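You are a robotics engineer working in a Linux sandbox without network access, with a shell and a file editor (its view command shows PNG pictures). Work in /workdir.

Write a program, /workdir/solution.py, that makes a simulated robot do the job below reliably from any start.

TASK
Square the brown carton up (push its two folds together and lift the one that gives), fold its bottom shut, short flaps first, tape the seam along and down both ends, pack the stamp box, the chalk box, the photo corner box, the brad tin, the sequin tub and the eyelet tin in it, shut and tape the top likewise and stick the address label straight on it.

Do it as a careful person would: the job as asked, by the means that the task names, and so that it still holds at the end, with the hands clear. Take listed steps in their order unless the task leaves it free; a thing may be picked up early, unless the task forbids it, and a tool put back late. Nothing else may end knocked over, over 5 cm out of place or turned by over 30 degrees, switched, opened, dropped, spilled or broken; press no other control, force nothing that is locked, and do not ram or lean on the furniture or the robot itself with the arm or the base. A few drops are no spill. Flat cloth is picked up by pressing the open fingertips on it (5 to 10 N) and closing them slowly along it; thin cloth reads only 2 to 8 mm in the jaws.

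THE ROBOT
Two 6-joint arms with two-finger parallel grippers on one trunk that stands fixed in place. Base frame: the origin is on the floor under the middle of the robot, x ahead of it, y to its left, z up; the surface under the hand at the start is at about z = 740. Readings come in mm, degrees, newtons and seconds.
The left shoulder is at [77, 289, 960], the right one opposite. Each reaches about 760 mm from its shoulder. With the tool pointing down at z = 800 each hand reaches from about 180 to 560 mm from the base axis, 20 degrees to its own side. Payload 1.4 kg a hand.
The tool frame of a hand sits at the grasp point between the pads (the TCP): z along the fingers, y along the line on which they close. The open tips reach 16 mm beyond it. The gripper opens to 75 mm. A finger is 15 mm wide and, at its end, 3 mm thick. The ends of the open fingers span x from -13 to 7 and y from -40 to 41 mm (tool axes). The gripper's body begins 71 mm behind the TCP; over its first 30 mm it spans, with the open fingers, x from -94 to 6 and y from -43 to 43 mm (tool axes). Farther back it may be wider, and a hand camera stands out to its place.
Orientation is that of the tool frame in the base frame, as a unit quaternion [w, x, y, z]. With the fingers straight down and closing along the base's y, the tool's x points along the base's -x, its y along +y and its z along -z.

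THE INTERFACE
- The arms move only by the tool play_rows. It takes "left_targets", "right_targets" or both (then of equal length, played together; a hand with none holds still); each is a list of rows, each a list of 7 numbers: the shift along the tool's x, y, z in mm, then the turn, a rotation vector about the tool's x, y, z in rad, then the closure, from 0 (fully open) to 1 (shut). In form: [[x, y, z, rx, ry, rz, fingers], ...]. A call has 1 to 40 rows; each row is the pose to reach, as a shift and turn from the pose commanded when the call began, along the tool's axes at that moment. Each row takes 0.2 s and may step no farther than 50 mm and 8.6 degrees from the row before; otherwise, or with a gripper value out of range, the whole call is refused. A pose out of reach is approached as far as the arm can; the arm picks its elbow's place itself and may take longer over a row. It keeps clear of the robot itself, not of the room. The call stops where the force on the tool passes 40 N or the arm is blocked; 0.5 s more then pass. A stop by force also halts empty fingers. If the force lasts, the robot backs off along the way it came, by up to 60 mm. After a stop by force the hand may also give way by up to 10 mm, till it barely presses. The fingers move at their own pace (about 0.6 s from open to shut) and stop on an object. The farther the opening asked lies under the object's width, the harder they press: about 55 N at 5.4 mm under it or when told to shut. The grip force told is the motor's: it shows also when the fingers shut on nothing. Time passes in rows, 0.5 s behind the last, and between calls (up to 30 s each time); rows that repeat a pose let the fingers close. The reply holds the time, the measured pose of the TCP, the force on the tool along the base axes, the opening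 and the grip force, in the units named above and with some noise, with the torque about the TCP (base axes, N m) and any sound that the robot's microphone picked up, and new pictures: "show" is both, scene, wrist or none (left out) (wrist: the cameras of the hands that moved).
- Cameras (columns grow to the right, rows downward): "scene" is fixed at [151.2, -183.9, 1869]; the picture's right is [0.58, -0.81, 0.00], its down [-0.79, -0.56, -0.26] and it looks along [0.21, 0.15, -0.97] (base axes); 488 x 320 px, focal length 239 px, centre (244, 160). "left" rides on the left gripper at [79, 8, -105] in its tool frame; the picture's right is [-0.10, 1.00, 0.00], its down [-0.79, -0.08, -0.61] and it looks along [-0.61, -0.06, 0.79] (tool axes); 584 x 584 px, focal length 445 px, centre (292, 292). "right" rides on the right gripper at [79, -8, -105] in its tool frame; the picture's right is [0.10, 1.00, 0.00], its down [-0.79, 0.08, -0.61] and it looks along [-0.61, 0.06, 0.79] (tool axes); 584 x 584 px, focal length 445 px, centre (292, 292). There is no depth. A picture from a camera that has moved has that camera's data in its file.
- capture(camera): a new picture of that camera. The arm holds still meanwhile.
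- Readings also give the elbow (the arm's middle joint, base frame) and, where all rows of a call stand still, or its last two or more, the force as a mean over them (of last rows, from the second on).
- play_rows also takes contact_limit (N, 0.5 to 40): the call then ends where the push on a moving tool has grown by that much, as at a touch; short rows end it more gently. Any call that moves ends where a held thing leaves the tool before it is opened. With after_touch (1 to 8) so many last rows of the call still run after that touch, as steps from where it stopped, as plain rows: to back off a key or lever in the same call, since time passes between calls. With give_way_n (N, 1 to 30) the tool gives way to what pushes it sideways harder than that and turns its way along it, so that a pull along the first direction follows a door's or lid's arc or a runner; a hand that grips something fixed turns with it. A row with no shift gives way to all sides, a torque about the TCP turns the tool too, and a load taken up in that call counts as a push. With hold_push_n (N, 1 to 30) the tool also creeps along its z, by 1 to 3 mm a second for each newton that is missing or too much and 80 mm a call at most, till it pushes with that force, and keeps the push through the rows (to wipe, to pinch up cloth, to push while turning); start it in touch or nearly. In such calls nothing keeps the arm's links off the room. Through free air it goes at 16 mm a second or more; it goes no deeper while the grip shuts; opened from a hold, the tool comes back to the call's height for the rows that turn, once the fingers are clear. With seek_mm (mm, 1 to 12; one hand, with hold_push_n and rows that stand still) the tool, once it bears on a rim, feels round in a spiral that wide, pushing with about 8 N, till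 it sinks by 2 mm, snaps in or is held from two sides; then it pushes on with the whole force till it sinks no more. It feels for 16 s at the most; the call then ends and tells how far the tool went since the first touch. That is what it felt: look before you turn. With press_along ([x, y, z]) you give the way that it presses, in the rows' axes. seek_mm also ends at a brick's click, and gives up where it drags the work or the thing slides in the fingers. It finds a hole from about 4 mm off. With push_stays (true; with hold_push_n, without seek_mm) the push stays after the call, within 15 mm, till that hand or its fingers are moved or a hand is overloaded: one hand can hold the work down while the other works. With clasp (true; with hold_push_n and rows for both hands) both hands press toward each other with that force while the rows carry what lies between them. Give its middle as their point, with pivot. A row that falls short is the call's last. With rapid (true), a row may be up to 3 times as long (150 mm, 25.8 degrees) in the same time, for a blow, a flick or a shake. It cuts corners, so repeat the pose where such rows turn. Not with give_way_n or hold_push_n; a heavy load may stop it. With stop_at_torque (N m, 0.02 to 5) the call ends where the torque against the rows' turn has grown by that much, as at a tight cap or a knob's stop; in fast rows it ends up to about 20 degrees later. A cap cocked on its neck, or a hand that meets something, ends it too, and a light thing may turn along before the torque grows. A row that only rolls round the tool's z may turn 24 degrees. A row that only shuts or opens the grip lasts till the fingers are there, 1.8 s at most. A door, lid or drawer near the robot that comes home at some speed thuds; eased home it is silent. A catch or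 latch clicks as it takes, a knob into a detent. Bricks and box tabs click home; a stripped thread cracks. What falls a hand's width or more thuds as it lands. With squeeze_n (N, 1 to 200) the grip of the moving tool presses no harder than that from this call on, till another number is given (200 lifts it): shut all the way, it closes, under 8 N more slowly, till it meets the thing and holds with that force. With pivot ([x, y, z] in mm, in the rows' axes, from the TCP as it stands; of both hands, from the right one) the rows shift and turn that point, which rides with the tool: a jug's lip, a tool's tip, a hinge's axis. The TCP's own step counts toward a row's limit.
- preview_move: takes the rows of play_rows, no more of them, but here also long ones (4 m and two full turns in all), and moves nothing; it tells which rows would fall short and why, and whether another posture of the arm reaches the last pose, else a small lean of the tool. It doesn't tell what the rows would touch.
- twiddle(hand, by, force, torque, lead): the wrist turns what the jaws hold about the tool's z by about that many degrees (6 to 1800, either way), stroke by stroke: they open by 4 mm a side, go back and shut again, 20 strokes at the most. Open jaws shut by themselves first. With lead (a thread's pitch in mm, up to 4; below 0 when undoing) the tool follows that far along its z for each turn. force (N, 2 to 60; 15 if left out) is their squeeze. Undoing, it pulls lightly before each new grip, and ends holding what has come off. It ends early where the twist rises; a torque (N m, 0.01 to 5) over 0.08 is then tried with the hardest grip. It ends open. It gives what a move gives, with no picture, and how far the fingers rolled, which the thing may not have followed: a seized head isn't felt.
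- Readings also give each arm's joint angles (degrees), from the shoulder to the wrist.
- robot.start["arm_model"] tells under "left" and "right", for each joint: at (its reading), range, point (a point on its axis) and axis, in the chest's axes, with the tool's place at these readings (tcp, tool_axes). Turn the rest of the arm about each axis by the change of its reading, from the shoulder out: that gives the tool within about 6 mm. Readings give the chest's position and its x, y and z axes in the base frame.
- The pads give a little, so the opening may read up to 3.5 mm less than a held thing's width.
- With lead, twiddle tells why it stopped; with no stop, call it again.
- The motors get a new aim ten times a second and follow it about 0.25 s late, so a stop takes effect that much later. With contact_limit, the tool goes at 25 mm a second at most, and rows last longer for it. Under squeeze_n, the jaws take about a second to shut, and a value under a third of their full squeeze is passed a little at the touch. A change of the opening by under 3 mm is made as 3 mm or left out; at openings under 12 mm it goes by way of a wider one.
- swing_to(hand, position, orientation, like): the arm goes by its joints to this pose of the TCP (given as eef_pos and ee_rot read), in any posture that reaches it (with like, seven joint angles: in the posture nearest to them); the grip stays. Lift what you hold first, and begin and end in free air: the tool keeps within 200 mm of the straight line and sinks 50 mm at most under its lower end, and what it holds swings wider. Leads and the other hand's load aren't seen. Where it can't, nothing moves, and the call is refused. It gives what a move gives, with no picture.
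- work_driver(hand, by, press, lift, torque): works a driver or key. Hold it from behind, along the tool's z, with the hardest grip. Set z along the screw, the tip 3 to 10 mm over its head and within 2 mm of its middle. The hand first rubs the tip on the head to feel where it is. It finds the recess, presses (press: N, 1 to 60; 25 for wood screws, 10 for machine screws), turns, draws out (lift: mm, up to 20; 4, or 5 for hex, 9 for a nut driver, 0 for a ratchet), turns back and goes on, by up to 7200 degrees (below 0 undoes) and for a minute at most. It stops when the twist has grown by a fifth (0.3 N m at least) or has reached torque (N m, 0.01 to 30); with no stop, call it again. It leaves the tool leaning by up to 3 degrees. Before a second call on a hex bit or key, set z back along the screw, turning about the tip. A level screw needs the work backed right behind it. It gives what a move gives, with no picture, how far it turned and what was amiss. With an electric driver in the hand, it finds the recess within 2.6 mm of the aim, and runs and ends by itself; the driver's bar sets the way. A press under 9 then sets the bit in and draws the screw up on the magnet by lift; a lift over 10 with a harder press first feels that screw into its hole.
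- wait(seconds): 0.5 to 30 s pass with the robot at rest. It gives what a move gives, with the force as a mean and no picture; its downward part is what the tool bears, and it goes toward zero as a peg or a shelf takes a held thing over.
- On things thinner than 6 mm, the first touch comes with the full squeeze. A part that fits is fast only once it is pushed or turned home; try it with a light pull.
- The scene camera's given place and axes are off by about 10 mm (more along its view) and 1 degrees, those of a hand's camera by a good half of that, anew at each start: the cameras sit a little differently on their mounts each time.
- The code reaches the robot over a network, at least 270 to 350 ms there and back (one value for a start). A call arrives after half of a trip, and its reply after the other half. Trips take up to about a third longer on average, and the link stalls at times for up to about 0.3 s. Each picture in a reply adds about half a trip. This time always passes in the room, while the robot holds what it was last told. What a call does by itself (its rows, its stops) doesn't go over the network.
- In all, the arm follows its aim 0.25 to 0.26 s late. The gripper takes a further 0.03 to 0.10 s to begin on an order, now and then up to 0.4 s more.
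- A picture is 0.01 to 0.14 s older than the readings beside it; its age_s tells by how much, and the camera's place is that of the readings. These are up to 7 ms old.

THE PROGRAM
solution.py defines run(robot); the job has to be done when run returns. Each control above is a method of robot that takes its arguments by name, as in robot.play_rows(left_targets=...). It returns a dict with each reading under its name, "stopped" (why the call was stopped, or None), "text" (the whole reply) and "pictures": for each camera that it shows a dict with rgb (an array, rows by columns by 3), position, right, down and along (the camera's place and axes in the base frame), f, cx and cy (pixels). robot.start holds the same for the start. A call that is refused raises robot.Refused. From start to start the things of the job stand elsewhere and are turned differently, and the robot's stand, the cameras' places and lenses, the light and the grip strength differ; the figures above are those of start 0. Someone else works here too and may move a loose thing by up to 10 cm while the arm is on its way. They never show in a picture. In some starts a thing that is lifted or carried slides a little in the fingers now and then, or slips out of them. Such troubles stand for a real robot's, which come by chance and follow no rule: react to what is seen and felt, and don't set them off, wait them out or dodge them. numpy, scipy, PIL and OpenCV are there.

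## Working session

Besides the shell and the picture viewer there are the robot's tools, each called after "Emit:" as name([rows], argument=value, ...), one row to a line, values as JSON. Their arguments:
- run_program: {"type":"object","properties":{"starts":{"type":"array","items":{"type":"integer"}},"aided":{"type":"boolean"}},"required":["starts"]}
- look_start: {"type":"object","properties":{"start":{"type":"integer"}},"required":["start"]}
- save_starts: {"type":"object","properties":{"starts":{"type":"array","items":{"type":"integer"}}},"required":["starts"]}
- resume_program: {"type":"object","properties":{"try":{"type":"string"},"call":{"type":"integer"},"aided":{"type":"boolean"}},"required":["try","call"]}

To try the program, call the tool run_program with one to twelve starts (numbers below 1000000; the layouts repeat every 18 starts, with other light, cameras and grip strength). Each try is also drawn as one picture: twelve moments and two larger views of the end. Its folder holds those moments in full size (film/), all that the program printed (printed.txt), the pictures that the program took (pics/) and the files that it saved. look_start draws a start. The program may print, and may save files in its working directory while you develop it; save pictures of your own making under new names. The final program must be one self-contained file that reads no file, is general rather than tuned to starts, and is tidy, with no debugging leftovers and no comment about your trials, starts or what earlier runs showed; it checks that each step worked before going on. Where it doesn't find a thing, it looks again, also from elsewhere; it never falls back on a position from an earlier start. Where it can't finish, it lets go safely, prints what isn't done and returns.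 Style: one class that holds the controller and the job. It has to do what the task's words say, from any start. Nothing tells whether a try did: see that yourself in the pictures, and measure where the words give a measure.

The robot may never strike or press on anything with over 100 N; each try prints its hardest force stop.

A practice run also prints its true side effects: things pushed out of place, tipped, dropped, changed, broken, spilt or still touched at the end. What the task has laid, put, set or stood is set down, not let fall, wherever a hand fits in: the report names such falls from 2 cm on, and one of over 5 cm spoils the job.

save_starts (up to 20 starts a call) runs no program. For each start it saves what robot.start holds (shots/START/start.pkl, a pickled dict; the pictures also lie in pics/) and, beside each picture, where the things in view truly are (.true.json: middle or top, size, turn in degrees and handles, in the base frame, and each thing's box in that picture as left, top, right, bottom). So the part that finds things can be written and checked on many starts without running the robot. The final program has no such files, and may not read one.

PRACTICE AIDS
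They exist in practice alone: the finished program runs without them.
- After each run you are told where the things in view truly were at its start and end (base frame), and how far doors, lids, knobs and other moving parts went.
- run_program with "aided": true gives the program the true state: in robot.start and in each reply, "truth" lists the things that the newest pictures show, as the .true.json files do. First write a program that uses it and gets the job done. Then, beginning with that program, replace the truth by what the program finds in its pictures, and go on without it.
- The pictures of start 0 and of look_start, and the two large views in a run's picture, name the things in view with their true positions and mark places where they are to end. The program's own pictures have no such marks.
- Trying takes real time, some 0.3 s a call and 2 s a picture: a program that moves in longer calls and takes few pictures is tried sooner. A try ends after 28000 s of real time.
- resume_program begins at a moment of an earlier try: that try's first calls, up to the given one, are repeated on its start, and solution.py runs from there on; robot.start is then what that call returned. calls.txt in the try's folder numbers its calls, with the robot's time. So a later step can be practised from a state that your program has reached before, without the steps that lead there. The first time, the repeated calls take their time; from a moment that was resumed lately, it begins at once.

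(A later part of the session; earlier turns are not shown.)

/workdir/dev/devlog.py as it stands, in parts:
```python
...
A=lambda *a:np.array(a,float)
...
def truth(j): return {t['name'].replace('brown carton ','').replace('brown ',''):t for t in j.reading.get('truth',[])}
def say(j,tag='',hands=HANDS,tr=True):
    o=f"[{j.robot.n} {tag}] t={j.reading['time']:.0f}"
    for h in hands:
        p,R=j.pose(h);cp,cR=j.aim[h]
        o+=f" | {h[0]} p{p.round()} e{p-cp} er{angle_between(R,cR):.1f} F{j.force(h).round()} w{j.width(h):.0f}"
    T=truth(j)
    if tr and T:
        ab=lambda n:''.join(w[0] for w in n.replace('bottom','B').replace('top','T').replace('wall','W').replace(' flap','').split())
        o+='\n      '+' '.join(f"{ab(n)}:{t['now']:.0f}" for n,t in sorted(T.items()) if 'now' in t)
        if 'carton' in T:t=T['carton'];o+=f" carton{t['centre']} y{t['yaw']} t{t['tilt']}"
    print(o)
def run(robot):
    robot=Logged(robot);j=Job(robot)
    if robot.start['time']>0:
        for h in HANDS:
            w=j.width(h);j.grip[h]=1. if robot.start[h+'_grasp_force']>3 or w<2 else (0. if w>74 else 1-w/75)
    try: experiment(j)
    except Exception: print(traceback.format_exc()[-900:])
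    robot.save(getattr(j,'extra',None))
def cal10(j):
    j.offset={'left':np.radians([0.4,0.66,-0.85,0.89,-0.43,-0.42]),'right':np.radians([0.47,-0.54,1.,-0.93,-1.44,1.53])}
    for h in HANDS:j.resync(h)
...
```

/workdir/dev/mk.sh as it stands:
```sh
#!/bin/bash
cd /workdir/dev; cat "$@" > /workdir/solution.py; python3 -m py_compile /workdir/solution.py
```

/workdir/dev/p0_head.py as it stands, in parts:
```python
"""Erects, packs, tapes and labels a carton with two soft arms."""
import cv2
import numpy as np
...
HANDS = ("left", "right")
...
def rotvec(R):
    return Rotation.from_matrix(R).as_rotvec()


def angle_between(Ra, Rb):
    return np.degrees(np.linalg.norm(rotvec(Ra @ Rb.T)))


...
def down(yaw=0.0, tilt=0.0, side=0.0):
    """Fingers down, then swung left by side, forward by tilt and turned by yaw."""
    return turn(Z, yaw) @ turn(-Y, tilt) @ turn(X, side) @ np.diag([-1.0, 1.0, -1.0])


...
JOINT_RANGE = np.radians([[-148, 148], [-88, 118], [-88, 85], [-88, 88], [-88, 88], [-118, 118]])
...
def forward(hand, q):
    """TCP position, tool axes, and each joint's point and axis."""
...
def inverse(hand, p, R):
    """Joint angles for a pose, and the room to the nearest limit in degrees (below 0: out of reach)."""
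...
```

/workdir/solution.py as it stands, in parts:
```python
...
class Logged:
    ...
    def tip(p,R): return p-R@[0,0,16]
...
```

```bash
cd /workdir/dev && cat > p1_motion.py <<'E'

# A joint comes to rest this far behind its command, and yields to a load like a spring (N mm per rad).
FRICTION_LAG = np.radians([0.35, 1.35, 1.1, 1.05, 1.0, 0.9])
BACKLASH = np.radians([0.15, 0.08, 0.03, 0.1, 0.15, 0.1])
STIFFNESS = np.array([80.0, 80.0, 80.0, 10.0, 10.0, 10.0]) * 1000
FINGERTIP = np.array([0.0, 0.0, 16.0])
NO_PUSH = np.zeros(3)

# What a hand is told: the TCP's place and axes, the closure, and the force that it is to exert.
Aim = namedtuple("Aim", "p R grip push", defaults=(None,) * 4)


class Trouble(Exception):
    """A step of the job has failed."""


class Job:
    """The controller of both arms and the steps of the job."""

    def __init__(self, robot):
        self.robot = robot
        self.reading = dict(robot.start)
        self.offset = {h: np.zeros(6) for h in HANDS}
        self.lag = {h: np.zeros(6) for h in HANDS}
        self.load = {h: (0.0, np.zeros(3)) for h in HANDS}
        self.contact = {h: FINGERTIP for h in HANDS}
        self.aim = {h: Aim(grip=0.0, push=NO_PUSH) for h in HANDS}
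        self.command = {}
        for hand in HANDS:
            self.resync(hand)

    # ---------------------------------------------------------------- readings

    def joints(self, hand):
        w, x, y, z = self.reading[hand + "_ee_rot"]
        q = inverse(hand, self.reading[hand + "_eef_pos"], Rotation.from_quat([x, y, z, w]).as_matrix())[0]
        told = np.array(self.reading[hand + "_joint angles"])[[0, 1, 3, 4, 5, 6]] - [0, 0, 90, 0, 90, 0]
        told = np.radians(told * ([-1, 1, 1, 1, 1, -1] if hand == "left" else [1, 1, 1, 1, -1, 1]))
        return q if np.abs(q - told).max() < 0.004 else told

    def slack(self, hand):
        return -BACKLASH * self.lag[hand] / (FRICTION_LAG + BACKLASH)

    def pose(self, hand):
        """Where the tool truly is, as far as the calibration tells."""
        return forward(hand, self.joints(hand) + self.offset[hand] + self.slack(hand))[:2]

    def force(self, hand):
        return np.array(self.reading.get(hand + "_mean force", self.reading[hand + "_wrist_force"]))

    def width(self, hand):
        return self.reading[hand + "_width"]

    def note(self, reply):
        self.reading = {k: v for k, v in self.reading.items() if "mean force" not in k}
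        self.reading.update(reply)
        return reply

    # ------------------------------------------------------------------ motion

    def deflection(self, hand, q, push):
        """How far the joints yield to the held load and to a push at the contact point."""
        p, R, points, axes = forward(hand, q)
        weight, centre = self.load[hand]
        moment = np.cross(p + R @ centre - points, weight * Z) + np.cross(p + R @ self.contact[hand] - points, push)
        return np.sum(moment * axes, axis=1) / STIFFNESS

    def resync(self, hand):
        """Takes the place where the hand has come to rest as its aim, so that the next move starts from there."""
        p, R = self.pose(hand)
        q = inverse(hand, p, R)[0]
        self.aim[hand] = self.aim[hand]._replace(p=p, R=R)
        self.command[hand] = q - self.offset[hand] + self.lag[hand] + self.deflection(hand, q, self.aim[hand].push)

    def play(self, paths, **options):
        """Plays aims, one a row, leading each joint by its friction and its load. True if it ran through."""
        limit = FRICTION_LAG + BACKLASH
        rows = {}
        for hand, path in paths.items():
            lag, before = self.lag[hand], inverse(hand, *self.aim[hand][:2])[0]
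            rows[hand] = [(self.command[hand], lag, self.aim[hand])]
            for aim in path:
                q, room = inverse(hand, aim.p, aim.R)
                if room < -1:
                    raise Trouble(f"the {hand} hand cannot reach {np.round(aim.p)}")
                lag = np.clip(lag + 3 * (q - before), -limit, limit)
                command = q - self.offset[hand] + lag + self.deflection(hand, q, aim.push)
                rows[hand].append((np.clip(command, JOINT_RANGE[:, 0] + 0.01, JOINT_RANGE[:, 1] - 0.01), lag, aim))
                before = q
        rows = self.split_long_rows(rows)
        show = options.pop("show", None)
        count = len(next(iter(rows.values())))
        for first in range(1, count, 40):
            call = dict(options, show=show) if show and first + 40 >= count else dict(options)
            for hand in rows:
                p0, R0 = forward(hand, self.command[hand])[:2]
                call[hand + "_targets"] = []
                for command, _, aim in rows[hand][first:first + 40]:
                    p, R = forward(hand, command)[:2]
                    call[hand + "_targets"].append(np.r_[R0.T @ (p - p0), rotvec(R0.T @ R), aim.grip].tolist())
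            reply = self.note(self.robot.play_rows(**call))
            for hand in rows:
                played = rows[hand][first - 1:first + 40]
                self.command[hand], self.lag[hand], self.aim[hand] = played[-1]
                if reply["stopped"]:
                    self.recover_command(hand, played)
            if reply["stopped"]:
                return False
        return True

    def recover_command(self, hand, played):
        """After a stop the command lies on the rows' line, as far along as the tool got."""
        here = forward(hand, self.joints(hand))[:2]
        best = np.inf
        for a, b in zip(played, played[1:]):
            for part in np.linspace(0, 1, 25):
                command = a[0] + part * (b[0] - a[0])
                p, R = forward(hand, command)[:2]
                miss = np.hypot(np.linalg.norm(p - here[0]), angle_between(R, here[1]))
                if miss < best:
                    best, self.command[hand], grip = miss, command, b[2].grip
        self.aim[hand] = Aim(*self.pose(hand), grip, NO_PUSH)
        lag = self.command[hand] - inverse(hand, *self.aim[hand][:2])[0] + self.offset[hand]
        self.lag[hand] = np.clip(lag, -FRICTION_LAG, FRICTION_LAG)

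    @staticmethod
    def split_long_rows(rows):
        split = {hand: [own[0]] for hand, own in rows.items()}
        for i in range(1, len(next(iter(rows.values())))):
            parts = 1
            for hand, own in rows.items():
                (pa, Ra), (pb, Rb) = forward(hand, own[i - 1][0])[:2], forward(hand, own[i][0])[:2]
                parts = max(parts, int(max(np.linalg.norm(pb - pa) / 47, angle_between(Ra, Rb) / 8.1)) + 1)
            for hand, own in rows.items():
                for k in range(1, parts + 1):
                    split[hand].append((own[i - 1][0] + (own[i][0] - own[i - 1][0]) * k / parts, *own[i][1:]))
        return split

    def move(self, speed=150.0, rest=1, arcs=False, **options):
        """Moves through waypoints (the fields of Aim; None keeps a value), given per hand and played together.

        The way between two waypoints is straight, or with arcs straight in the joints' angles.
        """
        ways = {hand: options.pop(hand) for hand in HANDS if hand in options}
        now = {hand: self.aim[hand] for hand in ways}
        paths = {hand: [] for hand in ways}
        for i in range(max(len(way) for way in ways.values())):
            goal, steps = {}, 1
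            for hand, way in ways.items():
                point = Aim(*way[min(i, len(way) - 1)])
                a = now[hand]
                b = goal[hand] = Aim(*(old if new is None else new for old, new in zip(a, point)))
                length = max(np.linalg.norm(b.p - a.p), 5 * angle_between(b.R, a.R) * min(1.0, speed / 100))
                steps = max(steps, int(np.ceil(max(length / (0.2 * speed), np.linalg.norm(b.push - a.push) / 3))))
            for hand in ways:
                a, b = now[hand], goal[hand]
                qa, qb, twist = inverse(hand, a.p, a.R)[0], inverse(hand, b.p, b.R)[0], rotvec(b.R @ a.R.T)
                for part in np.arange(1, steps + 1) / steps:
                    if arcs and part < 1:
                        pose = forward(hand, qa + part * (qb - qa))[:2]
                    else:
                        pose = a.p + part * (b.p - a.p), Rotation.from_rotvec(part * twist).as_matrix() @ a.R
                    paths[hand].append(Aim(*pose, b.grip, a.push + part * (b.push - a.push)))
            now = goal
        return self.play({hand: path + path[-1:] * rest for hand, path in paths.items()}, **options)

    def go(self, hand, p=None, R=None, grip=None, push=None, **options):
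        return self.move(**{hand: [Aim(p, R, grip, push)]}, **options)

E
sed -i 's/^import cv2$/from collections import namedtuple\n\nimport cv2/' p0_head.py
python3 - <<'E'
s=open('/workdir/dev/devlog.py').read()
s=s.replace("cp,cR=j.aim[h]","cp,cR=j.aim[h][:2]").replace("j.grip[h]=1. if robot.start[h+'_grasp_force']>3 or w<2 else (0. if w>74 else 1-w/75)","j.aim[h]=j.aim[h]._replace(grip=1. if robot.start[h+'_grasp_force']>3 or w<2 else (0. if w>74 else 1-w/75))")
s+="def tip(p,R): return p-R@FINGERTIP\n"
open('/workdir/dev/devlog.py','w').write(s)
E
cat > e4.py <<'E'
def experiment(j):
    cal10(j)
    x=425;yl=230;yh=10
    RL=down(0,0,-14);RR=down(0,0,8)
    j.move(left=[(tip(A(x,yl+10,830),RL),RL,1)],right=[(tip(A(x,-165,830),RR),RR,1)],arcs=True)
    j.move(left=[(tip(A(x,yl+6,741),RL),RL,1)],right=[(tip(A(x,-158,742),RR),RR,1)],speed=80,show='scene');say(j)
    for F in [5,12,20,28,34]:
        j.move(left=[(tip(A(x,yl+2,741),RL),RL,1,A(0,-F,-4))],right=[(tip(A(x,-152,742),RR),RR,1,A(0,F,-1))],speed=40,rest=3,show='scene');say(j,str(F))
    for Fz in [2,5,8]:
        j.move(right=[(tip(A(x,-152,745+Fz),RR),RR,1,A(0,F,Fz))],speed=40,rest=3,show='scene');say(j,str(Fz))
E
./mk.sh p0_head.py p1_motion.py devlog.py e4.py
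```

```text
(no output)
```

Emit:
run_program(starts=[10], aided=true)

```text
start 10: the program ran to its end; ended at 24 s after 10 calls; force stops 0; side effects: swap carton is still touched; picture: runs/010_start10/film.png
truly, at the start (base frame, mm): brown carton middle [425.0, 120.0, 743.0], turned -90.0 degrees; stamp box middle [292.0, -210.0, 756.0], turned -115.0 degrees; brown carton inside top [380.0, 120.0, 825.0], turned -90.0 degrees; chalk box middle [455.0, -221.0, 752.0], turned 52.0 degrees; photo corner box middle [447.0, -447.0, 757.0], turned -46.0 degrees; brad tin middle [598.0, -246.0, 752.0], turned -57.0 degrees; sequin tub middle [318.0, -399.0, 759.0], turned -71.0 degrees; eyelet tin middle [584.0, 459.0, 755.0], turned -74.0 degrees; address label middle [545.0, -358.0, 815.0], turned -90.0 degrees; brown carton left bottom flap middle [338.0, 150.0, 750.0], turned to 0.0 degrees (shut 90.0, open 0.0); brown carton front bottom flap middle [334.0, 120.0, 743.0], turned to 0.0 degrees (shut 90.0, open 0.0); brown carton left wall middle [425.0, 150.0, 750.0], turned to 2.0 degrees (shut 90.0, open 0.0); brown carton back bottom flap middle [334.0, -40.0, 753.0], turned to 0.0 degrees (shut 90.0, open 0.0); brown carton back wall middle [425.0, -40.0, 753.0], turned to 178.0 degrees (shut 90.0, open 0.0); brown carton left top flap middle [512.0, 150.0, 750.0], turned to 0.0 degrees (shut 90.0, open 0.0); brown carton front top flap middle [516.0, 120.0, 743.0], turned to 0.0 degrees (shut 90.0, open 0.0)
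truly, at the end (base frame, mm): brown carton middle [425.0, 121.0, 743.0], turned -90.0 degrees; stamp box middle [292.0, -210.0, 756.0], turned -115.0 degrees; brown carton inside top [381.0, 121.0, 825.0], turned -90.0 degrees; chalk box middle [462.0, -261.0, 751.0], turned 56.0 degrees; photo corner box middle [447.0, -447.0, 757.0], turned -46.0 degrees; brad tin middle [598.0, -246.0, 752.0], turned -57.0 degrees; eyelet tin middle [584.0, 459.0, 755.0], turned -74.0 degrees; address label middle [545.0, -358.0, 815.0], turned -90.0 degrees; brown carton back wall middle [426.0, -39.0, 753.0], turned to 178.0 degrees (shut 90.0, open 0.0); brown carton left wall middle [425.0, 152.0, 750.0], turned to 2.0 degrees (shut 90.0, open 0.0); red tape gun middle [448.0, 323.0, 769.0], turned 0.0 degrees; brown carton back top flap middle [517.0, -38.0, 753.0], turned to 0.0 degrees (shut 90.0, open 0.0); brown carton back bottom flap middle [335.0, -39.0, 753.0], turned to 0.0 degrees (shut 90.0, open 0.0); brown carton left bottom flap middle [338.0, 151.0, 750.0], turned to 0.0 degrees (shut 90.0, open 0.0); brown carton left top flap middle [513.0, 152.0, 750.0], turned to 0.0 degrees (shut 90.0, open 0.0); brown carton front bottom flap middle [334.0, 121.0, 743.0], turned to 0.0 degrees (shut 90.0, open 0.0)
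truly, parts that move: brown carton left bottom flap turns from 90 (shut) to 0 (open) degrees: 0 at the start, 0 to 0 on the way, 0 at the end; brown carton front bottom flap turns from 90 (shut) to 0 (open) degrees: 0 at the start, 0 to 0 on the way, 0 at the end; brown carton left wall turns from 90 (shut) to 0 (open) degrees: 2 at the start, 2 to 2 on the way, 2 at the end; brown carton back bottom flap turns from 90 (shut) to 0 (open) degrees: 0 at the start, 0 to 0 on the way, 0 at the end; brown carton back wall turns from 90 (shut) to 0 (open) degrees: 178 at the start, 178 to 178 on the way, 178 at the end; brown carton left top flap turns from 90 (shut) to 0 (open) degrees: 0 at the start, 0 to 0 on the way, 0 at the end; brown carton front top flap turns from 90 (shut) to 0 (open) degrees: 0 at the start, 0 to 0 on the way, 0 at the end; brown carton back top flap turns from 90 (shut) to 0 (open) degrees: 0 at the start, 0 to 0 on the way, 0 at the end
[2 ] t=5 | l p[423. 240. 756.] e[-2.3 -0.1 -0.5] er0.4 F[0. 1. 4.] w0 | r p[ 423. -163.  758.] e[-2.4 -2.4 -0.3] er0.7 F[ 0. -1.  3.] w0
      bB:0 bW:178 fB:0 fT:0 lB:0 lT:0 lW:2 carton[425.0, 120.0, 743.0] y-90.0 t0
[3 5] t=7 | l p[423. 238. 756.] e[-2.1  2.  -0.8] er0.3 F[1. 8. 9.] w0 | r p[ 423. -148.  758.] e[-2.3  6.4  0.3] er1.8 F[-10.  -8.   3.] w0
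      bB:0 bT:0 bW:178 fB:0 lB:0 lT:0 lW:2 carton[425.0, 124.0, 743.0] y-90.0 t0
[4 12] t=9 | l p[423. 236. 756.] e[-1.9 -0.1 -0.5] er0.7 F[ 1. 15.  9.] w0 | r p[ 423. -145.  758.] e[-2.1  8.8  0.5] er2.1 F[ -4. -13.   3.] w0
      bB:0 bT:0 bW:178 fB:0 lB:0 lT:0 lW:2 carton[425.0, 124.0, 743.0] y-90.0 t0
[5 20] t=11 | l p[423. 233. 756.] e[-1.7 -2.4 -0.2] er1.0 F[ 1. 22.  9.] w0 | r p[ 423. -143.  759.] e[-2.2 11.2  1.1] er2.5 F[ -6. -21.   3.] w0
      bB:0 bT:0 bW:178 fB:0 lB:0 lT:0 lW:2 carton[426.0, 124.0, 743.0] y-90.0 t0
[6 28] t=14 | l p[423. 231. 757.] e[-1.5 -4.8 -0. ] er1.3 F[-3. 29. 10.] w0 | r p[ 423. -140.  760.] e[-2.  13.8  1.7] er2.8 F[ -6. -28.   3.] w0
      bB:0 bT:0 bW:178 fB:0 lB:0 lT:0 lW:2 carton[426.0, 124.0, 743.0] y-90.0 t0
  TEXT 7 stops so far: 1 | stopped in row 4 (left hand): the arm was blocked (hand on something outside); the commanded pose is now the measured one
[7 34] t=15 | l p[423. 238. 757.] e[-0.1 -0.3 -0. ] er0.0 F[-3. 34.  9.] w0 | r p[ 423. -147.  758.] e[-0.5  0.1 -0.4] er0.1 F[ -5. -34.   3.] w0
      bB:0 bT:0 bW:178 fB:0 lB:0 lT:0 lW:2 carton[426.0, 124.0, 743.0] y-90.0 t0
  TEXT 8 stops so far: 1
[8 2] t=20 | l p[423. 237. 757.] e[-0.4 -1.3  0.1] er0.3 F[0. 1. 0.] w0 | r p[ 423. -105.  787.] e[-2.2 49.  24.6] er8.1 F[-4. -2. -1.] w0
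      bB:0 bT:0 bW:178 fB:0 lB:0 lT:0 lW:2 carton[425.0, 122.0, 743.0] y-90.0 t0
  TEXT 9 stops so far: 1
[9 5] t=22 | l p[423. 237. 757.] e[-0.4 -1.5  0.1] er0.4 F[0. 2. 0.] w0 | r p[428. -98. 793.] e[ 2.5 56.2 26.7] er9.0 F[-1. -1. -2.] w0
      bB:0 bT:0 bW:178 fB:0 lB:0 lT:0 lW:2 carton[425.0, 122.0, 743.0] y-90.0 t0
  TEXT 10 stops so far: 1
[10 8] t=24 | l p[423. 237. 757.] e[-0.5 -1.7  0.1] er0.4 F[0. 1. 0.] w0 | r p[429. -91. 797.] e[ 4.  62.9 28.2] er10.1 F[-2. -1. -4.] w0
      bB:0 bT:0 bW:178 fB:0 lB:0 lT:0 lW:2 carton[425.0, 121.0, 743.0] y-90.0 t0
```

```bash
cd /workdir/dev && cat > e4.py <<'E'
def experiment(j):
    cal10(j)
    x=425;yl=230;yh=10
    for sl,sr in [(-12,12),(-18,5)]:
      RL=down(0,0,sl);RR=down(0,0,sr)
      j.move(left=[(tip(A(x,yl+10,830),RL),RL,1)],right=[(tip(A(x,-165,830),RR),RR,1)],arcs=True)
      j.move(left=[(tip(A(x,yl+6,741),RL),RL,1)],right=[(tip(A(x,-158,742),RR),RR,1)],speed=80)
      F=20
      j.move(left=[(tip(A(x,yl+2,741),RL),RL,1,A(0,-F,-4))],right=[(tip(A(x,-152,742),RR),RR,1,A(0,F,0))],speed=40,rest=3,show='scene');say(j,str(F))
      for dz in [6,14,25,40]:
        j.move(right=[(tip(A(x,-152+dz*dz/600,742+dz),RR),RR,1,A(0,F,1-F*dz/380))],speed=20,rest=3,show='scene');say(j,str(dz))
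      if truth(j)['left wall']['now']>5: return
      j.move(right=[(tip(A(x,-152,743),RR),RR,1,A(0,3,0)),(tip(A(x,-160,745),RR),RR,1,NO_PUSH)],left=[(None,None,None,A(0,-3,-3)),(tip(A(x,yl+8,745),RL),RL,1,NO_PUSH)],speed=40)
    # slot
    y0=truth(j)['left wall']['pivot'][1];RL=down(0,0,6);RR=down(0,0,25);fp=A(0,-38.5,16)
    j.go('left',tip(A(x,yl+8,830),RL))
    j.contact['left']=fp
    j.move(left=[(A(362,y0+10,800)-RL@fp,RL,0),(A(362,y0+10,754)-RL@fp,RL,0,A(0,0,-2))],right=[(tip(A(x,-158,742),RR),RR,1)],speed=80,show='both');say(j)
    j.move(left=[(A(362,y0-2,748)-RL@fp,RL,0,A(0,0,-3)),(A(362,y0-1,745)-RL@fp,RL,0,A(0,0,-12))],speed=20,show='both');say(j)
    for dz in [0,8,16,24,32]:
        j.move(right=[(tip(A(x,y0-220+dz*dz/320,742+dz),RR),RR,1,A(0,5,0 if dz==0 else 2))],speed=20,rest=3,show='both');say(j,str(dz))
    j.go('left',j.aim['left'].p+[0,0,60],push=NO_PUSH,show='scene',speed=60);say(j)
E
./mk.sh p0_head.py p1_motion.py devlog.py e4.py
```

```text
(no output)
```

Emit:
run_program(starts=[10], aided=true)

```text
start 10: the program ran to its end; ended at 36 s after 15 calls; force stops 0; side effects: swap carton is still touched; swap carton right is still touched; swap carton left is still touched; picture: runs/011_start10/film.png
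truly, at the start (base frame, mm): brown carton middle [425.0, 120.0, 743.0], turned -90.0 degrees; stamp box middle [292.0, -210.0, 756.0], turned -115.0 degrees; brown carton inside top [380.0, 120.0, 825.0], turned -90.0 degrees; chalk box middle [455.0, -221.0, 752.0], turned 52.0 degrees; photo corner box middle [447.0, -447.0, 757.0], turned -46.0 degrees; brad tin middle [598.0, -246.0, 752.0], turned -57.0 degrees; sequin tub middle [318.0, -399.0, 759.0], turned -71.0 degrees; eyelet tin middle [584.0, 459.0, 755.0], turned -74.0 degrees; address label middle [545.0, -358.0, 815.0], turned -90.0 degrees; brown carton left bottom flap middle [338.0, 150.0, 750.0], turned to 0.0 degrees (shut 90.0, open 0.0); brown carton front bottom flap middle [334.0, 120.0, 743.0], turned to 0.0 degrees (shut 90.0, open 0.0); brown carton left wall middle [425.0, 150.0, 750.0], turned to 2.0 degrees (shut 90.0, open 0.0); brown carton back bottom flap middle [334.0, -40.0, 753.0], turned to 0.0 degrees (shut 90.0, open 0.0); brown carton back wall middle [425.0, -40.0, 753.0], turned to 178.0 degrees (shut 90.0, open 0.0); brown carton left top flap middle [512.0, 150.0, 750.0], turned to 0.0 degrees (shut 90.0, open 0.0); brown carton front top flap middle [516.0, 120.0, 743.0], turned to 0.0 degrees (shut 90.0, open 0.0)
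truly, at the end (base frame, mm): brown carton middle [425.0, 112.0, 743.0], turned -89.0 degrees; stamp box middle [292.0, -210.0, 756.0], turned -115.0 degrees; brown carton inside top [381.0, 111.0, 825.0], turned -89.0 degrees; chalk box middle [455.0, -221.0, 752.0], turned 52.0 degrees; photo corner box middle [447.0, -447.0, 757.0], turned -46.0 degrees; brad tin middle [598.0, -246.0, 752.0], turned -57.0 degrees; eyelet tin middle [584.0, 459.0, 755.0], turned -74.0 degrees; brown carton left wall middle [425.0, 145.0, 768.0], turned to 15.4 degrees (shut 90.0, open 0.0); brown carton right wall middle [428.0, -76.0, 765.0], turned to 15.4 degrees (shut 90.0, open 0.0); red tape gun middle [448.0, 323.0, 769.0], turned 0.0 degrees; brown carton back wall middle [428.0, -42.0, 790.0], turned to 164.6 degrees (shut 90.0, open 0.0); brown carton right bottom flap middle [341.0, -77.0, 765.0], turned to -0.0 degrees (shut 90.0, open 0.0); brown carton left bottom flap middle [337.0, 144.0, 768.0], turned to 0.0 degrees (shut 90.0, open 0.0); brown carton left top flap middle [512.0, 146.0, 768.0], turned to 0.0 degrees (shut 90.0, open 0.0); brown carton back bottom flap middle [336.0, -44.0, 790.0], turned to 0.0 degrees (shut 90.0, open 0.0); brown carton front bottom flap middle [334.0, 111.0, 743.0], turned to 0.0 degrees (shut 90.0, open 0.0)
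truly, parts that move: brown carton left bottom flap turns from 90 (shut) to 0 (open) degrees: 0 at the start, 0 to 0 on the way, 0 at the end; brown carton front bottom flap turns from 90 (shut) to 0 (open) degrees: 0 at the start, 0 to 0 on the way, 0 at the end; brown carton left wall turns from 90 (shut) to 0 (open) degrees: 2 at the start, 2 to 15.4 on the way, 15.4 at the end; brown carton back bottom flap turns from 90 (shut) to 0 (open) degrees: 0 at the start, 0 to 0 on the way, 0 at the end; brown carton back wall turns from 90 (shut) to 0 (open) degrees: 178 at the start, 164.6 to 178 on the way, 164.6 at the end; brown carton left top flap turns from 90 (shut) to 0 (open) degrees: 0 at the start, 0 to 0 on the way, 0 at the end; brown carton front top flap turns from 90 (shut) to 0 (open) degrees: 0 at the start, 0 to 0 on the way, 0 at the end; brown carton back top flap turns from 90 (shut) to 0 (open) degrees: 0 at the start, 0 to 0 on the way, 0 at the end
[3 20] t=8 | l p[422. 222. 757.] e[ -3.4 -13.8   0.3] er2.9 F[-3. 19.  8.] w0 | r p[ 421. -155.  759.] e[-4.5  0.1  0.9] er1.6 F[ -7. -24.   4.] w0
      bB:0 bW:178 fB:0 fT:0 lB:0 lT:0 lW:2 carton[424.0, 112.0, 743.0] y-90.0 t0
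[4 6] t=10 | l p[422. 222. 757.] e[ -3.4 -13.7   0.3] er2.9 F[-3. 19.  8.] w0 | r p[ 421. -155.  759.] e[-4.  -0.  -4.8] er1.5 F[ -0. -22.  -4.] w0
      bB:0 bW:178 fB:0 fT:0 lB:0 lT:0 lW:2 carton[424.0, 112.0, 743.0] y-90.0 t0
[5 14] t=12 | l p[422. 222. 757.] e[ -3.3 -13.6   0.3] er2.9 F[-2. 19.  8.] w0 | r p[ 422. -155.  766.] e[-3.3  0.1 -5.7] er1.7 F[ -1. -22.  -5.] w0
      bB:0 bW:178 fB:0 fT:0 lB:0 lT:0 lW:2 carton[424.0, 112.0, 745.0] y-90.0 t1
[6 25] t=14 | l p[422. 222. 757.] e[ -3.3 -13.4   0.2] er2.9 F[-2. 20.  8.] w0 | r p[ 422. -155.  778.] e[-3.4 -0.2 -4.4] er1.5 F[ -0. -22.  -4.] w0
      bB:0 bW:178 fB:0 fT:0 lB:0 lT:0 lW:2 carton[424.0, 112.0, 749.0] y-90.0 t3
[7 40] t=17 | l p[422. 222. 757.] e[ -3.2 -13.    0.2] er2.9 F[-2. 20.  8.] w0 | r p[ 423. -153.  793.] e[-2.  -0.4 -4.3] er1.5 F[ -0. -23.  -4.] w0
      bB:0 bW:178 fB:0 fT:0 lB:0 lT:0 lW:2 carton[425.0, 113.0, 753.0] y-89.0 t5
[11 20] t=26 | l p[422. 223. 757.] e[ -2.7 -13.8   0.8] er3.0 F[ 4. 20.  8.] w0 | r p[ 421. -154.  758.] e[-4.  -0.5  0.1] er1.2 F[-11. -25.   3.] w0
      bB:0 bT:0 bW:178 fB:0 lB:0 lT:0 lW:2 carton[425.0, 112.0, 743.0] y-90.0 t0
[12 6] t=29 | l p[422. 223. 757.] e[ -2.7 -13.7   0.7] er3.1 F[ 4. 20.  8.] w0 | r p[ 422. -154.  760.] e[-2.6 -0.5 -3.7] er1.1 F[ -4. -23.  -3.] w0
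      bB:0 bT:0 bW:177 fB:0 lB:0 lT:0 lW:3 carton[425.0, 112.0, 743.0] y-89.0 t0
[13 14] t=31 | l p[422. 223. 757.] e[ -2.8 -13.7   0.7] er3.1 F[ 3. 19.  8.] w0 | r p[ 423. -153.  769.] e[-1.8 -0.1 -3.1] er1.0 F[ -1. -22.  -4.] w0
      bB:0 bW:174 fB:0 lB:0 lT:0 lW:6 rB:-0 carton[425.0, 112.0, 743.0] y-89.0 t0
[14 25] t=33 | l p[422. 223. 757.] e[ -2.8 -13.6   0.7] er3.1 F[ 2. 19.  8.] w0 | r p[ 423. -152.  781.] e[-1.8  0.7 -2.1] er0.9 F[ -1. -21.  -3.] w0
      bB:0 bW:170 fB:0 lB:0 lT:0 lW:10 rB:-0 carton[425.0, 112.0, 743.0] y-89.0 t0
[15 40] t=36 | l p[422. 223. 757.] e[ -2.8 -13.6   0.6] er3.1 F[ 2. 19.  7.] w0 | r p[ 424. -149.  795.] e[-0.7  2.  -3.3] er1.0 F[ -1. -21.  -2.] w0
      bB:0 bW:165 fB:0 lB:0 lT:0 lW:15 rB:-0 carton[425.0, 112.0, 743.0] y-89.0 t0
```

```bash
cd /workdir; ls; ls dev runs; cat dev/p0_head.py dev/p1_motion.py
```

```text
__pycache__
dev
pics
runs
shots
solution.py
start0
truth_tab.py
v
dev:
an1.py
an2.py
an3.py
an4.py
an5.py
ba1.py
ba10.pkl
ba2.py
ba28.pkl
ba3.py
ba46.pkl
bot0.py
devlog.py
e1.py
e2.py
e3.py
e4.py
kin.py
lib0.py
mk.sh
p0_head.py
p1_motion.py
tile.py
true10.pkl
true28.pkl
true46.pkl

runs:
002_start1
003_start1
004_start1
005_start10
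005_start28
005_start46
006_start10
007_start10
008_start10
009_start10
010_start10
011_start10
"""Erects, packs, tapes and labels a carton with two soft arms."""
from collections import namedtuple

import cv2
import numpy as np
from scipy import ndimage
from scipy.optimize import least_squares
from scipy.spatial.transform import Rotation

HANDS = ("left", "right")
X, Y, Z = np.eye(3)
TABLE = 740.0


def unit(v):
    v = np.asarray(v, float)
    return v / np.linalg.norm(v)


def turn(axis, degrees):
    return Rotation.from_rotvec(unit(axis) * np.radians(degrees)).as_matrix()


def rotvec(R):
    return Rotation.from_matrix(R).as_rotvec()


def angle_between(Ra, Rb):
    return np.degrees(np.linalg.norm(rotvec(Ra @ Rb.T)))


def frame(z, x=None, y=None):
    """Axes with the given z and an x or y as near as can be to the one given."""
    z = unit(z)
    if x is not None:
        x = unit(np.asarray(x, float) - z * np.dot(x, z))
        return np.column_stack([x, np.cross(z, x), z])
    y = unit(np.asarray(y, float) - z * np.dot(y, z))
    return np.column_stack([np.cross(y, z), y, z])


def down(yaw=0.0, tilt=0.0, side=0.0):
    """Fingers down, then swung left by side, forward by tilt and turned by yaw."""
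    return turn(Z, yaw) @ turn(-Y, tilt) @ turn(X, side) @ np.diag([-1.0, 1.0, -1.0])


def wrap(degrees, period=360.0):
    return (degrees + period / 2) % period - period / 2


# The arm: base yaw, three pitch joints, wrist yaw and roll (mm, rad).
BASE = {"left": np.array([60.0, 300.0, 960.0]), "right": np.array([60.0, -300.0, 960.0])}
SHOULDER_OUT, UPPER_ARM, FOREARM, WRIST_LINK = 20.0, 264.0, np.array([245.0, 60.0]), 74.0
TCP_FROM_WRIST = np.array([44.0, 0.0, 166.3])
JOINT_RANGE = np.radians([[-148, 148], [-88, 118], [-88, 85], [-88, 88], [-88, 88], [-118, 118]])
TOOL_AT_ZERO = np.array([[0.0, 0.0, 1.0], [0.0, 1.0, 0.0], [-1.0, 0.0, 0.0]])


def spin(axis, rad):
    c, s = np.cos(rad), np.sin(rad)
    i, j = (axis + 1) % 3, (axis + 2) % 3
    R = np.eye(3)
    R[i, i] = R[j, j] = c
    R[j, i], R[i, j] = s, -s
    return R


def forward(hand, q):
    """TCP position, tool axes, and each joint's point and axis."""
    R1 = spin(2, q[0])
    R2 = R1 @ spin(1, q[1])
    R3 = R2 @ spin(1, q[2])
    R4 = R3 @ spin(1, q[3])
    R5 = R4 @ spin(2, q[4])
    R = R5 @ spin(0, q[5]) @ TOOL_AT_ZERO
    shoulder = BASE[hand] + R1[:, 0] * SHOULDER_OUT
    elbow = shoulder + R2[:, 2] * UPPER_ARM
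    bend = elbow + R3[:, 0] * FOREARM[0] + R3[:, 2] * FOREARM[1]
    wrist = bend + R4[:, 0] * WRIST_LINK
    points = np.array([BASE[hand], shoulder, elbow, bend, wrist, wrist])
    axes = np.array([Z, R1[:, 1], R1[:, 1], R1[:, 1], R4[:, 2], R5[:, 0]])
    return wrist + R @ TCP_FROM_WRIST, R, points, axes


def jacobian(hand, q):
    p, _, points, axes = forward(hand, q)
    return np.vstack([np.cross(axes, p - points).T, axes.T])


def inverse(hand, p, R):
    """Joint angles for a pose, and the room to the nearest limit in degrees (below 0: out of reach)."""
    w = np.asarray(p, float) - R @ TCP_FROM_WRIST - BASE[hand]
    heading = np.arctan2(w[1], w[0])
    local = spin(2, -heading) @ R @ TOOL_AT_ZERO.T
    yaw = np.arcsin(np.clip(local[1, 0], -1, 1))
    pitch = np.arctan2(-local[2, 0], local[0, 0])
    if pitch < -np.pi / 2:
        pitch += 2 * np.pi
    roll = np.arctan2(-local[1, 2], local[1, 1])
    out = np.hypot(w[0], w[1]) - SHOULDER_OUT - WRIST_LINK * np.cos(pitch)
    up = w[2] + WRIST_LINK * np.sin(pitch)
    fore, span = np.linalg.norm(FOREARM), np.hypot(out, up)
    cosine = (span ** 2 - UPPER_ARM ** 2 - fore ** 2) / (2 * UPPER_ARM * fore)
    bend = np.arccos(np.clip(cosine, -1, 1))
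    shoulder = np.arctan2(out, up) - np.arctan2(fore * np.sin(bend), UPPER_ARM + fore * np.cos(bend))
    elbow = bend - np.arctan2(*FOREARM)
    q = np.array([heading, shoulder, elbow, pitch - shoulder - elbow, yaw, roll])
    room = np.degrees(min((q - JOINT_RANGE[:, 0]).min(), (JOINT_RANGE[:, 1] - q).min()))
    return q, min(room, (UPPER_ARM + fore - 4 - span) / 2)


# A joint comes to rest this far behind its command, and yields to a load like a spring (N mm per rad).
FRICTION_LAG = np.radians([0.35, 1.35, 1.1, 1.05, 1.0, 0.9])
BACKLASH = np.radians([0.15, 0.08, 0.03, 0.1, 0.15, 0.1])
STIFFNESS = np.array([80.0, 80.0, 80.0, 10.0, 10.0, 10.0]) * 1000
FINGERTIP = np.array([0.0, 0.0, 16.0])
NO_PUSH = np.zeros(3)

# What a hand is told: the TCP's place and axes, the closure, and the force that it is to exert.
Aim = namedtuple("Aim", "p R grip push", defaults=(None,) * 4)


class Trouble(Exception):
    """A step of the job has failed."""


class Job:
    """The controller of both arms and the steps of the job."""

    def __init__(self, robot):
        self.robot = robot
        self.reading = dict(robot.start)
        self.offset = {h: np.zeros(6) for h in HANDS}
        self.lag = {h: np.zeros(6) for h in HANDS}
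        self.load = {h: (0.0, np.zeros(3)) for h in HANDS}
        self.contact = {h: FINGERTIP for h in HANDS}
        self.aim = {h: Aim(grip=0.0, push=NO_PUSH) for h in HANDS}
        self.command = {}
        for hand in HANDS:
            self.resync(hand)

    # ---------------------------------------------------------------- readings

    def joints(self, hand):
        w, x, y, z = self.reading[hand + "_ee_rot"]
        q = inverse(hand, self.reading[hand + "_eef_pos"], Rotation.from_quat([x, y, z, w]).as_matrix())[0]
        told = np.array(self.reading[hand + "_joint angles"])[[0, 1, 3, 4, 5, 6]] - [0, 0, 90, 0, 90, 0]
        told = np.radians(told * ([-1, 1, 1, 1, 1, -1] if hand == "left" else [1, 1, 1, 1, -1, 1]))
        return q if np.abs(q - told).max() < 0.004 else told

    def slack(self, hand):
        return -BACKLASH * self.lag[hand] / (FRICTION_LAG + BACKLASH)

    def pose(self, hand):
        """Where the tool truly is, as far as the calibration tells."""
        return forward(hand, self.joints(hand) + self.offset[hand] + self.slack(hand))[:2]

    def force(self, hand):
        return np.array(self.reading.get(hand + "_mean force", self.reading[hand + "_wrist_force"]))

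    def width(self, hand):
        return self.reading[hand + "_width"]

    def note(self, reply):
        self.reading = {k: v for k, v in self.reading.items() if "mean force" not in k}
        self.reading.update(reply)
        return reply

    # ------------------------------------------------------------------ motion

    def deflection(self, hand, q, push):
        """How far the joints yield to the held load and to a push at the contact point."""
        p, R, points, axes = forward(hand, q)
        weight, centre = self.load[hand]
        moment = np.cross(p + R @ centre - points, weight * Z) + np.cross(p + R @ self.contact[hand] - points, push)
        return np.sum(moment * axes, axis=1) / STIFFNESS

    def resync(self, hand):
        """Takes the place where the hand has come to rest as its aim, so that the next move starts from there."""
        p, R = self.pose(hand)
        q = inverse(hand, p, R)[0]
        self.aim[hand] = self.aim[hand]._replace(p=p, R=R)
        self.command[hand] = q - self.offset[hand] + self.lag[hand] + self.deflection(hand, q, self.aim[hand].push)

    def play(self, paths, **options):
        """Plays aims, one a row, leading each joint by its friction and its load. True if it ran through."""
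        limit = FRICTION_LAG + BACKLASH
        rows = {}
        for hand, path in paths.items():
            lag, before = self.lag[hand], inverse(hand, *self.aim[hand][:2])[0]
            rows[hand] = [(self.command[hand], lag, self.aim[hand])]
            for aim in path:
                q, room = inverse(hand, aim.p, aim.R)
                if room < -1:
                    raise Trouble(f"the {hand} hand cannot reach {np.round(aim.p)}")
                lag = np.clip(lag + 3 * (q - before), -limit, limit)
                command = q - self.offset[hand] + lag + self.deflection(hand, q, aim.push)
                rows[hand].append((np.clip(command, JOINT_RANGE[:, 0] + 0.01, JOINT_RANGE[:, 1] - 0.01), lag, aim))
                before = q
        rows = self.split_long_rows(rows)
        show = options.pop("show", None)
        count = len(next(iter(rows.values())))
        for first in range(1, count, 40):
            call = dict(options, show=show) if show and first + 40 >= count else dict(options)
            for hand in rows:
                p0, R0 = forward(hand, self.command[hand])[:2]
                call[hand + "_targets"] = []
                for command, _, aim in rows[hand][first:first + 40]:
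                    p, R = forward(hand, command)[:2]
                    call[hand + "_targets"].append(np.r_[R0.T @ (p - p0), rotvec(R0.T @ R), aim.grip].tolist())
            reply = self.note(self.robot.play_rows(**call))
            for hand in rows:
                played = rows[hand][first - 1:first + 40]
                self.command[hand], self.lag[hand], self.aim[hand] = played[-1]
                if reply["stopped"]:
                    self.recover_command(hand, played)
            if reply["stopped"]:
                return False
        return True

    def recover_command(self, hand, played):
        """After a stop the command lies on the rows' line, as far along as the tool got."""
        here = forward(hand, self.joints(hand))[:2]
        best = np.inf
        for a, b in zip(played, played[1:]):
            for part in np.linspace(0, 1, 25):
                command = a[0] + part * (b[0] - a[0])
                p, R = forward(hand, command)[:2]
                miss = np.hypot(np.linalg.norm(p - here[0]), angle_between(R, here[1]))
                if miss < best:
                    best, self.command[hand], grip = miss, command, b[2].grip
        self.aim[hand] = Aim(*self.pose(hand), grip, NO_PUSH)
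        lag = self.command[hand] - inverse(hand, *self.aim[hand][:2])[0] + self.offset[hand]
        self.lag[hand] = np.clip(lag, -FRICTION_LAG, FRICTION_LAG)

    @staticmethod
    def split_long_rows(rows):
        split = {hand: [own[0]] for hand, own in rows.items()}
        for i in range(1, len(next(iter(rows.values())))):
            parts = 1
            for hand, own in rows.items():
                (pa, Ra), (pb, Rb) = forward(hand, own[i - 1][0])[:2], forward(hand, own[i][0])[:2]
                parts = max(parts, int(max(np.linalg.norm(pb - pa) / 47, angle_between(Ra, Rb) / 8.1)) + 1)
            for hand, own in rows.items():
                for k in range(1, parts + 1):
                    split[hand].append((own[i - 1][0] + (own[i][0] - own[i - 1][0]) * k / parts, *own[i][1:]))
        return split

    def move(self, speed=150.0, rest=1, arcs=False, **options):
        """Moves through waypoints (the fields of Aim; None keeps a value), given per hand and played together.

        The way between two waypoints is straight, or with arcs straight in the joints' angles.
        """
        ways = {hand: options.pop(hand) for hand in HANDS if hand in options}
        now = {hand: self.aim[hand] for hand in ways}
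        paths = {hand: [] for hand in ways}
        for i in range(max(len(way) for way in ways.values())):
            goal, steps = {}, 1
            for hand, way in ways.items():
                point = Aim(*way[min(i, len(way) - 1)])
                a = now[hand]
                b = goal[hand] = Aim(*(old if new is None else new for old, new in zip(a, point)))
                length = max(np.linalg.norm(b.p - a.p), 5 * angle_between(b.R, a.R) * min(1.0, speed / 100))
                steps = max(steps, int(np.ceil(max(length / (0.2 * speed), np.linalg.norm(b.push - a.push) / 3))))
            for hand in ways:
                a, b = now[hand], goal[hand]
                qa, qb, twist = inverse(hand, a.p, a.R)[0], inverse(hand, b.p, b.R)[0], rotvec(b.R @ a.R.T)
                for part in np.arange(1, steps + 1) / steps:
                    if arcs and part < 1:
                        pose = forward(hand, qa + part * (qb - qa))[:2]
                    else:
                        pose = a.p + part * (b.p - a.p), Rotation.from_rotvec(part * twist).as_matrix() @ a.R
                    paths[hand].append(Aim(*pose, b.grip, a.push + part * (b.push - a.push)))
            now = goal
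        return self.play({hand: path + path[-1:] * rest for hand, path in paths.items()}, **options)

    def go(self, hand, p=None, R=None, grip=None, push=None, **options):
        return self.move(**{hand: [Aim(p, R, grip, push)]}, **options)
```

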